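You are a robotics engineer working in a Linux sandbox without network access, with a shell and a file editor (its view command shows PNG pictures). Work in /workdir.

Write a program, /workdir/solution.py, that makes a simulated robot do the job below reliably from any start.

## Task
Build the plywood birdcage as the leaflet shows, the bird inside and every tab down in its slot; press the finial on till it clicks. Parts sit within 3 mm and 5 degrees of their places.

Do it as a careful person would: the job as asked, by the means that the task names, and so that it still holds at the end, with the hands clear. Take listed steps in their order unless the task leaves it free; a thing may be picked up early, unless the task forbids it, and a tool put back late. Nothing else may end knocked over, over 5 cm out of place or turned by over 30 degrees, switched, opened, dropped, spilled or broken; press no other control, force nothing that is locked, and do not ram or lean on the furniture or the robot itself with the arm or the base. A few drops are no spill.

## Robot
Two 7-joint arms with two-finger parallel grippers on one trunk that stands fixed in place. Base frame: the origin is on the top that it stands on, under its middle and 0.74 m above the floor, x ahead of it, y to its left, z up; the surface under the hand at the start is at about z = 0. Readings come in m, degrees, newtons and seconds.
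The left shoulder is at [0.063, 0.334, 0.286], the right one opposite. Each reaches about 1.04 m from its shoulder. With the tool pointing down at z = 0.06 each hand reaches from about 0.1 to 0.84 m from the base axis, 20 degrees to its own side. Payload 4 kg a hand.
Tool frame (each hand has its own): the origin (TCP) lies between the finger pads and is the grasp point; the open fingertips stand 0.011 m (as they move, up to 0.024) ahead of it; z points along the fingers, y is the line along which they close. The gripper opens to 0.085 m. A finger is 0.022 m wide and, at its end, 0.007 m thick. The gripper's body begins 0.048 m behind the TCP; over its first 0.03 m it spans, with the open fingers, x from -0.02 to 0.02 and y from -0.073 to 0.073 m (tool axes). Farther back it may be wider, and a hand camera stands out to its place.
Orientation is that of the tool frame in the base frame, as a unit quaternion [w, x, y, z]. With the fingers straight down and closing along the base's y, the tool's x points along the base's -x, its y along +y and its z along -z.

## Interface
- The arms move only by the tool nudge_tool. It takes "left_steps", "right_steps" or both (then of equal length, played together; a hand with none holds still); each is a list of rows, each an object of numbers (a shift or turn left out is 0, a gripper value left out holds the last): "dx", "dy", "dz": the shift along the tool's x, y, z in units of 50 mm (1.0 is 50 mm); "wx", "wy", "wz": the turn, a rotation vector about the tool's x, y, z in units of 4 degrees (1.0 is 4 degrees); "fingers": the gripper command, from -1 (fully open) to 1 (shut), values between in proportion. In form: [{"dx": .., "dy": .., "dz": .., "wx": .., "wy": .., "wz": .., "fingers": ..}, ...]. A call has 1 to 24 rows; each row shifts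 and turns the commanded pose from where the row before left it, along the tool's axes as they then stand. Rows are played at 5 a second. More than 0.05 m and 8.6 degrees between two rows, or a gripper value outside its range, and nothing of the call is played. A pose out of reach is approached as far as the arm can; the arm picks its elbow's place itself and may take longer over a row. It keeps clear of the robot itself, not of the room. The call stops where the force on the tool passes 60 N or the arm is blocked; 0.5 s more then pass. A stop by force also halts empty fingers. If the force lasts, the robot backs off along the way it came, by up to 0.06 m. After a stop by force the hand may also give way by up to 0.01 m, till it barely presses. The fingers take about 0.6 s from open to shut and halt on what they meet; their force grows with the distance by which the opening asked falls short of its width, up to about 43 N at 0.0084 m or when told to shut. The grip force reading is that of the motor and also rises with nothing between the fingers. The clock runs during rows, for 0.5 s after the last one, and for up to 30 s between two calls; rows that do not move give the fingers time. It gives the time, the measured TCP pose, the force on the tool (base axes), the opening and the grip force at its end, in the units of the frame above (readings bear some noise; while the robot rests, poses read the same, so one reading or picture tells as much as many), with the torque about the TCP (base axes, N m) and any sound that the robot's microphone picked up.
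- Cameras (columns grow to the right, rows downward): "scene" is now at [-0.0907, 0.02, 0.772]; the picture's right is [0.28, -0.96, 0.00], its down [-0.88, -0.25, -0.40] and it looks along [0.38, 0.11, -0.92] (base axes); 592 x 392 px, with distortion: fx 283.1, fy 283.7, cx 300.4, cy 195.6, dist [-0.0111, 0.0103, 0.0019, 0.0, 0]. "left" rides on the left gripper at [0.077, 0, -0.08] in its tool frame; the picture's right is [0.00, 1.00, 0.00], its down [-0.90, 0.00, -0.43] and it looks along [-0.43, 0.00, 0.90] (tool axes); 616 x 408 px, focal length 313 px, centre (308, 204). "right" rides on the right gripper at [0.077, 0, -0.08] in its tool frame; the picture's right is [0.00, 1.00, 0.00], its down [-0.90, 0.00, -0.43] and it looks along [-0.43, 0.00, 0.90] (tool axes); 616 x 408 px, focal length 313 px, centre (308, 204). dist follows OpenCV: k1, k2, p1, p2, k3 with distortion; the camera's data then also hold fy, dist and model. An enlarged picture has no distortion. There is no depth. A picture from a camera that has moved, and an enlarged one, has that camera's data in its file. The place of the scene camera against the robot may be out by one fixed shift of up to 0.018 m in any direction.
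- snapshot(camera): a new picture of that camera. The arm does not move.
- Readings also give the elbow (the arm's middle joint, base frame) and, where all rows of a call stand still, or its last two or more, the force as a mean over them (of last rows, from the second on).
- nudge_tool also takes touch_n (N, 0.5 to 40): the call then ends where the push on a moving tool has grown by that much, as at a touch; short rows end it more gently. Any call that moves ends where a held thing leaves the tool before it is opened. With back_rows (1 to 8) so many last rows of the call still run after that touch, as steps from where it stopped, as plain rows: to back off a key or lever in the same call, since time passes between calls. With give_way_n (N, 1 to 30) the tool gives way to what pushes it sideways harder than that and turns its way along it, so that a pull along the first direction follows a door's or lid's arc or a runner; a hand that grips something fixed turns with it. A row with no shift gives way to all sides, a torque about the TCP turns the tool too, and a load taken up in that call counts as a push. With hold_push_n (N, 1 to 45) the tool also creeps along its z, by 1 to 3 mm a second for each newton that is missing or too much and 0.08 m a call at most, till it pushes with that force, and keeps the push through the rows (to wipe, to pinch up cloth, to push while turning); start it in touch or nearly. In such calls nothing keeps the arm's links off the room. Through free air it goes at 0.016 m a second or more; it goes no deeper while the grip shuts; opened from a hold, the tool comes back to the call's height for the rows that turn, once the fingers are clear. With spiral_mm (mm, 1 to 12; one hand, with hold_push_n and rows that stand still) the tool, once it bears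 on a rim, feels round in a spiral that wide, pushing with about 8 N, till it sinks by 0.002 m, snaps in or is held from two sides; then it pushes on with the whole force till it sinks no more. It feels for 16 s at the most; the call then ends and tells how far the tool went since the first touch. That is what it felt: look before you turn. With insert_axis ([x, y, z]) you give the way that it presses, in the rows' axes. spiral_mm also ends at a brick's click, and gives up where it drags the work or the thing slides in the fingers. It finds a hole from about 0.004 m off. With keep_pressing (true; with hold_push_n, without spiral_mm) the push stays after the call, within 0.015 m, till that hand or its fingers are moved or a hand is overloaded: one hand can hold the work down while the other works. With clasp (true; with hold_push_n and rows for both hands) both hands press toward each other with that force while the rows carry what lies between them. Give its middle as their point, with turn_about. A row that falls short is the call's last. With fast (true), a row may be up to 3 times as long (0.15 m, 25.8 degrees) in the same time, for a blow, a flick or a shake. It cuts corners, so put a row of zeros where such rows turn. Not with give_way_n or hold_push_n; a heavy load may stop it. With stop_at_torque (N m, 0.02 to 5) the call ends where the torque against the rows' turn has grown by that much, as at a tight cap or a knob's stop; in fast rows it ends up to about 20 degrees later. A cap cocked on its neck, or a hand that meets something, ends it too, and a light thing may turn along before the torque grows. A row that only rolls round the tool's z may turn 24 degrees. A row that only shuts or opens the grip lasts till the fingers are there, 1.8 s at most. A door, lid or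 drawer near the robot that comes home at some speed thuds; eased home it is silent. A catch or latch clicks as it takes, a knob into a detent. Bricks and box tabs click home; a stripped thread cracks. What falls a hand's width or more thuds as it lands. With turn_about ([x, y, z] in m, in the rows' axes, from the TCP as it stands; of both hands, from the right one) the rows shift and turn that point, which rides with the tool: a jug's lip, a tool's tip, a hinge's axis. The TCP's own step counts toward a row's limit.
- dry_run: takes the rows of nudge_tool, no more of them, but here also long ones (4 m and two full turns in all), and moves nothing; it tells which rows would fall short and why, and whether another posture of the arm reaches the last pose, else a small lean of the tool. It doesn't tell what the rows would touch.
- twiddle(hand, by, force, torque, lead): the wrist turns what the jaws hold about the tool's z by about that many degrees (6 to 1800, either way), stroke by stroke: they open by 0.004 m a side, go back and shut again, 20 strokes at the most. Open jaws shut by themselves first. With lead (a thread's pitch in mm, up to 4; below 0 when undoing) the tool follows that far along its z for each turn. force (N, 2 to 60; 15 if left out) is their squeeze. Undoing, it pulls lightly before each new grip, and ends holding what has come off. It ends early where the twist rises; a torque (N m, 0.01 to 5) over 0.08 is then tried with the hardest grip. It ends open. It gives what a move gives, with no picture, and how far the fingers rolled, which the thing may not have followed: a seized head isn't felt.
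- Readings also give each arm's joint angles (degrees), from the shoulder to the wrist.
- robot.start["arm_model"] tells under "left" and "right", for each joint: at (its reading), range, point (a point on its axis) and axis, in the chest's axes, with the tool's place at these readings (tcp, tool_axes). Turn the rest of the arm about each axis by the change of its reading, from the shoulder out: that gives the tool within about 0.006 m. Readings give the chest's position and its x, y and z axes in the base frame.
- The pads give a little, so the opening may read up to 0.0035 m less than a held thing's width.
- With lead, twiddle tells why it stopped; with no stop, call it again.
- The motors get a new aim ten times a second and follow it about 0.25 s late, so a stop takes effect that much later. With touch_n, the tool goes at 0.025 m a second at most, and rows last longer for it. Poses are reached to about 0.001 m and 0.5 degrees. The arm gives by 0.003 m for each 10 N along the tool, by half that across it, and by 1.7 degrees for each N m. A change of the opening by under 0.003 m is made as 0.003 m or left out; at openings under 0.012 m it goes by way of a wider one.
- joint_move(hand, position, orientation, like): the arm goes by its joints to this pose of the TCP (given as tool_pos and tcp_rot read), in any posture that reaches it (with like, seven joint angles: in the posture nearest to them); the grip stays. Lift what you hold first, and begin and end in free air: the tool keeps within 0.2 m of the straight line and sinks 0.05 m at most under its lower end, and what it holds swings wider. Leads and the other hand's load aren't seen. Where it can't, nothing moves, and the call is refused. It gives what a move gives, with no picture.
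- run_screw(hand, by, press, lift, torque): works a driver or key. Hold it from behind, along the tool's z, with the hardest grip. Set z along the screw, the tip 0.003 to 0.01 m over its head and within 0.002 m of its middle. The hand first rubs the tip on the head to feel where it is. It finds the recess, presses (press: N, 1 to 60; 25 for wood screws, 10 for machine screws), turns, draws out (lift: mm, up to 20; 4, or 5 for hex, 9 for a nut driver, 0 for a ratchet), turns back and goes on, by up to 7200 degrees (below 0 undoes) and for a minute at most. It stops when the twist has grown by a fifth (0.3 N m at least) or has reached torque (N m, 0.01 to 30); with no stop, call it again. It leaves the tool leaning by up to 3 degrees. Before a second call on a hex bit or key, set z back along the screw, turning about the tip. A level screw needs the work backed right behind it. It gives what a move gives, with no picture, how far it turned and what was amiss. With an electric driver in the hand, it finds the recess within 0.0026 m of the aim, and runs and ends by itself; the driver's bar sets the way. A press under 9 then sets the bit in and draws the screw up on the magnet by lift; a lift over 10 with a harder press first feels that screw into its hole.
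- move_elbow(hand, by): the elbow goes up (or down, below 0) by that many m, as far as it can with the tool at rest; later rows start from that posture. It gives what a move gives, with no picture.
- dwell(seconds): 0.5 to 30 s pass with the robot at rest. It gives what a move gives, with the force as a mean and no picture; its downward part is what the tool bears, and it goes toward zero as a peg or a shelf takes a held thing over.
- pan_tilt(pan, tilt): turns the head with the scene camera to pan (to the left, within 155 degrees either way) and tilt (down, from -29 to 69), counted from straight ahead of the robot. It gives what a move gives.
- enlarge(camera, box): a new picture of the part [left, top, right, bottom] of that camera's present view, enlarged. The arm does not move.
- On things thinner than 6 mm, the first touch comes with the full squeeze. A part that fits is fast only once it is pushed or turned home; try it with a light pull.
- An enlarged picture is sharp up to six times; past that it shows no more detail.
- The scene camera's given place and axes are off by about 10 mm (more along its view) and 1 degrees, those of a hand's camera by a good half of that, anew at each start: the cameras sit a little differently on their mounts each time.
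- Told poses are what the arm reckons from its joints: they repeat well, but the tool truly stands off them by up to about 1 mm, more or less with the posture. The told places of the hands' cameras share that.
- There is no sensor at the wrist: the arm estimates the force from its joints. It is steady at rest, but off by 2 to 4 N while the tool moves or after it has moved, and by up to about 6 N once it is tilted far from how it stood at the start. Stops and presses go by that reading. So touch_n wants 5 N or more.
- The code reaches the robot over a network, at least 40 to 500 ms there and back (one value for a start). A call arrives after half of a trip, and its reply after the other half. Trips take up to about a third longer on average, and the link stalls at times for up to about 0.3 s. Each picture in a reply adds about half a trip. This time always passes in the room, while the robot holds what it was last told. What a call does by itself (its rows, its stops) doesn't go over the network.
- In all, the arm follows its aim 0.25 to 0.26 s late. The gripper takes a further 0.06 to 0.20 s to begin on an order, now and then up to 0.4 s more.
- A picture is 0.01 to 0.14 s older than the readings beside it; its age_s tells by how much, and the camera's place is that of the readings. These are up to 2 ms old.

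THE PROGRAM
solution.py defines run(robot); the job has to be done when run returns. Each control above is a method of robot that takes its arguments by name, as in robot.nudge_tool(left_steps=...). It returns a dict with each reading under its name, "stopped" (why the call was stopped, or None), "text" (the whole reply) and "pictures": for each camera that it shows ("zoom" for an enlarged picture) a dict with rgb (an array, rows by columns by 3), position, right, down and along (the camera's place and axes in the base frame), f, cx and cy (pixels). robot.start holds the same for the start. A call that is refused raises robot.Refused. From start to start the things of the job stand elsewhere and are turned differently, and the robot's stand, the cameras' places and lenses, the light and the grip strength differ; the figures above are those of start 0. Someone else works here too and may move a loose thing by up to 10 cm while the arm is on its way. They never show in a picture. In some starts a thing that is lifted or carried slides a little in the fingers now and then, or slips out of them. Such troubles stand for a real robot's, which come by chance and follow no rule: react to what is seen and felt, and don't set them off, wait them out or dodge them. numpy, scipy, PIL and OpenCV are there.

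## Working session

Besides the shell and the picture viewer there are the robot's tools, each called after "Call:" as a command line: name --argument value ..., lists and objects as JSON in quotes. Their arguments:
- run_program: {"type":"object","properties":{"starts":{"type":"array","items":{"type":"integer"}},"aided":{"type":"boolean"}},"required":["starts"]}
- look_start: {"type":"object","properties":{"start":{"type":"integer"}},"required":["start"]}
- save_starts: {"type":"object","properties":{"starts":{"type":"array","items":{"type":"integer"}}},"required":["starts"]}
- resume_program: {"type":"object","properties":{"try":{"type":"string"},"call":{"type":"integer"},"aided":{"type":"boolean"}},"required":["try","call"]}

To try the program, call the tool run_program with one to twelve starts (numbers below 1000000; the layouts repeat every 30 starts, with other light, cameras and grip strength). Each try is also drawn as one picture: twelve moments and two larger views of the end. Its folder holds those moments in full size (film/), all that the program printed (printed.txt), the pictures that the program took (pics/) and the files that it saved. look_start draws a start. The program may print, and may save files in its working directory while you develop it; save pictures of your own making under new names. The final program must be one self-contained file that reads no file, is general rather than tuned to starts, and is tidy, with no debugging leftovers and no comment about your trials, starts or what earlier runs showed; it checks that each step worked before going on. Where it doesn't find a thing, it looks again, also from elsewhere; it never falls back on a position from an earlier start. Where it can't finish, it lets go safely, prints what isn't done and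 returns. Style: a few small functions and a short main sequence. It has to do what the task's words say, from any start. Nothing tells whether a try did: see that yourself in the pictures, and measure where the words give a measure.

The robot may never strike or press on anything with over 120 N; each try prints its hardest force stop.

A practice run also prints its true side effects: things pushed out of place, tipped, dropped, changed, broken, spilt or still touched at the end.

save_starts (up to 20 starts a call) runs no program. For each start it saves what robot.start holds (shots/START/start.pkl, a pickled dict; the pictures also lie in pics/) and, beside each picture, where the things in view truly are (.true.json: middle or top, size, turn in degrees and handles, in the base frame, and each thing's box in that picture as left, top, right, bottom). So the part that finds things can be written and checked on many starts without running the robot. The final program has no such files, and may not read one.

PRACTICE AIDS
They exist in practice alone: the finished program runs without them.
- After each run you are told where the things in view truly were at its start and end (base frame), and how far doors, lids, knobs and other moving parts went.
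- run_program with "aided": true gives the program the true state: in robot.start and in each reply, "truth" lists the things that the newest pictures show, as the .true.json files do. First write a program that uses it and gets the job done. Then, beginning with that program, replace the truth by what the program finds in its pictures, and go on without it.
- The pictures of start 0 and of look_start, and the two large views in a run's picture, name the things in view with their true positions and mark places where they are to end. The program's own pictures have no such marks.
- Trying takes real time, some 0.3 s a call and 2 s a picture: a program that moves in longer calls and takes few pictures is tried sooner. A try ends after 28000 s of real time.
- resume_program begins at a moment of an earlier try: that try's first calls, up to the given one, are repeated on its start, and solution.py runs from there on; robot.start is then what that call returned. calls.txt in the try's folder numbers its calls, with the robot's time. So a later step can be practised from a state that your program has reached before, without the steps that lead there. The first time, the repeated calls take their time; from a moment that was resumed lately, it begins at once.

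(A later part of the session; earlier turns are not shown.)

View /workdir/runs/051_start50/film.png

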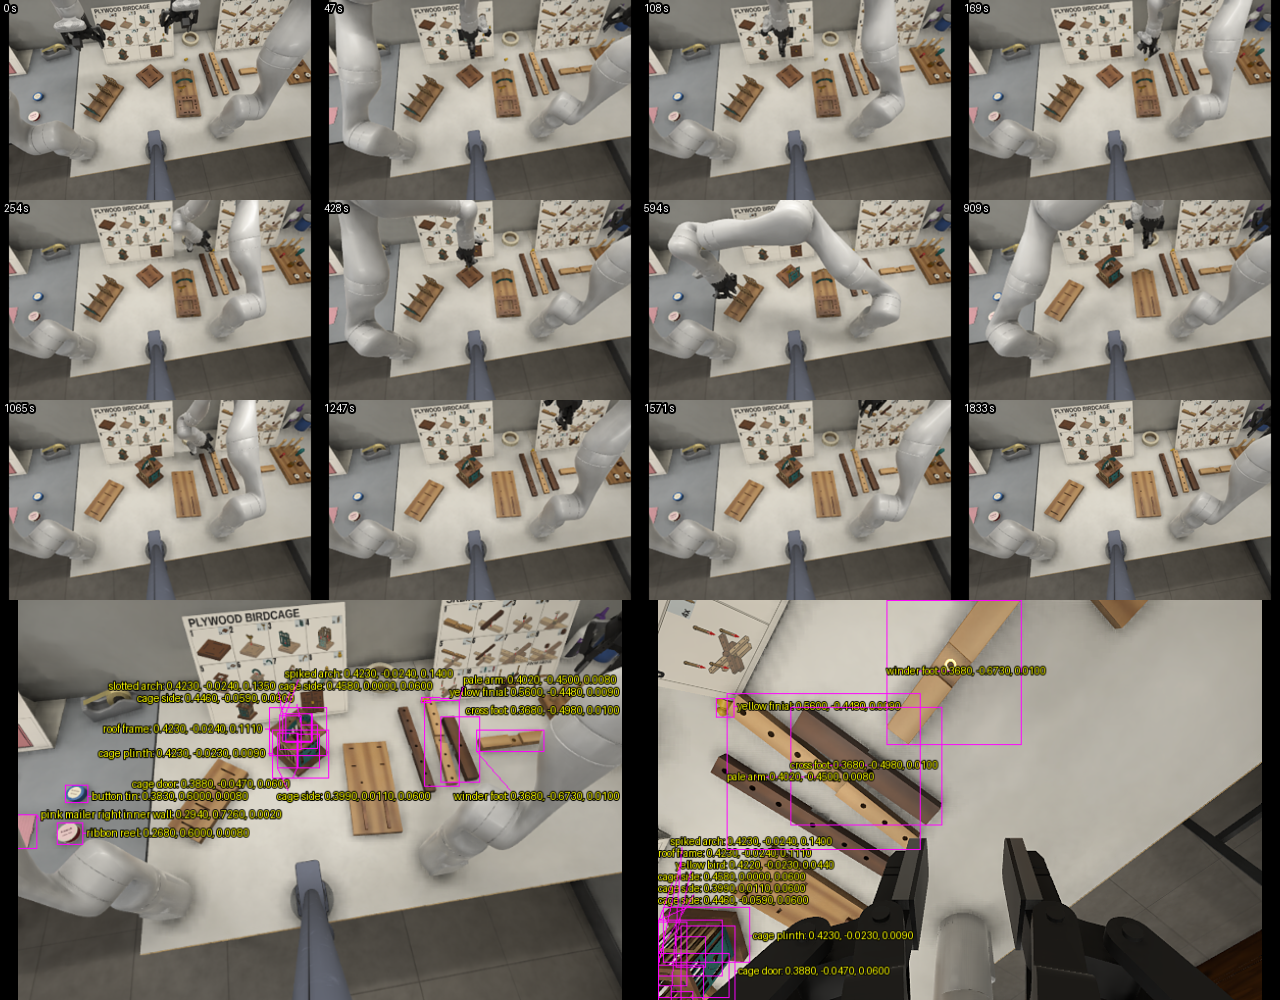

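View /workdir/runs/051_start53/film.png

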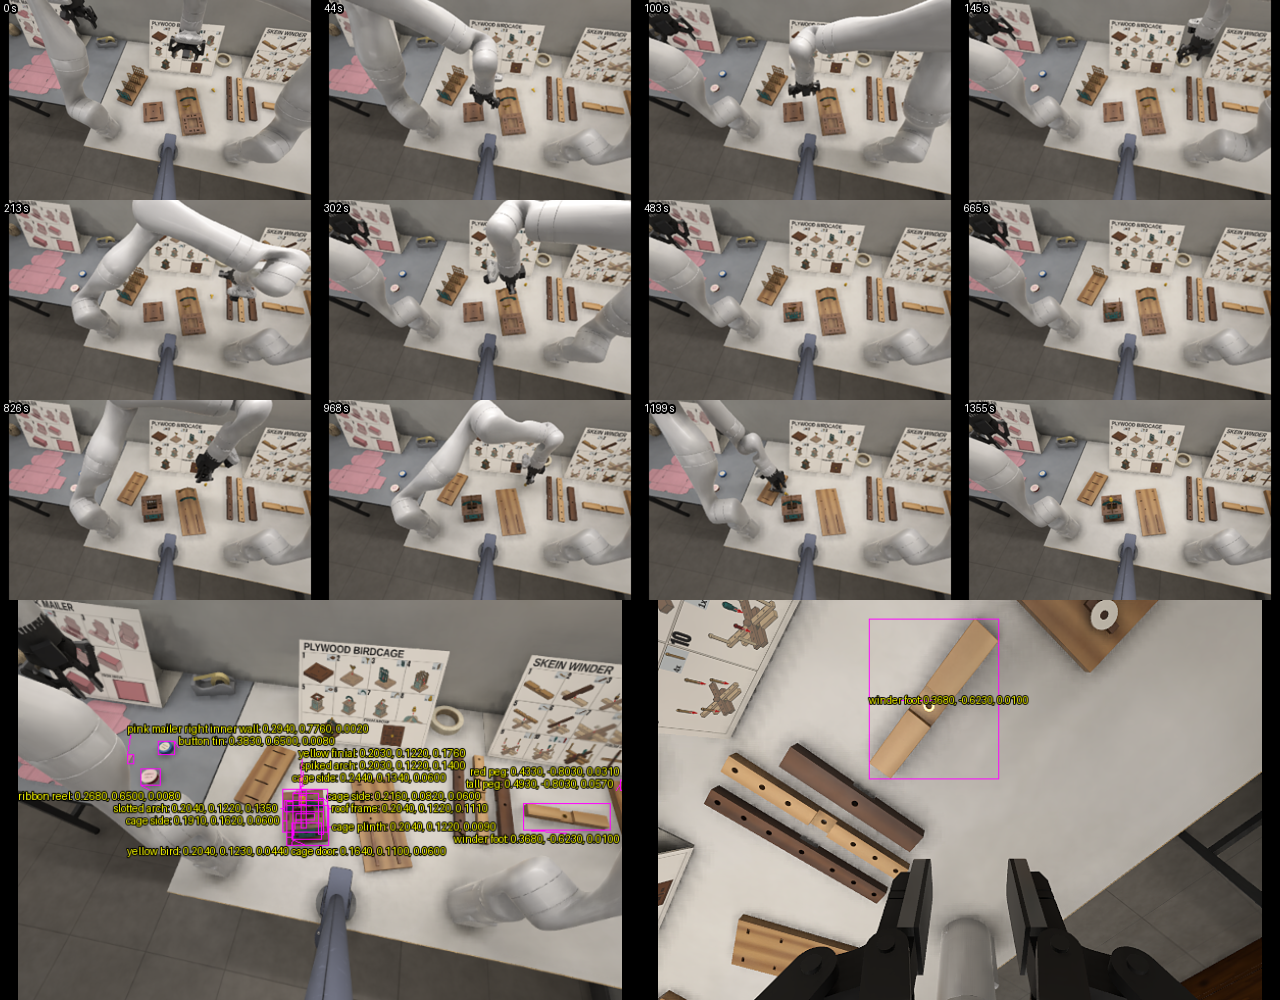

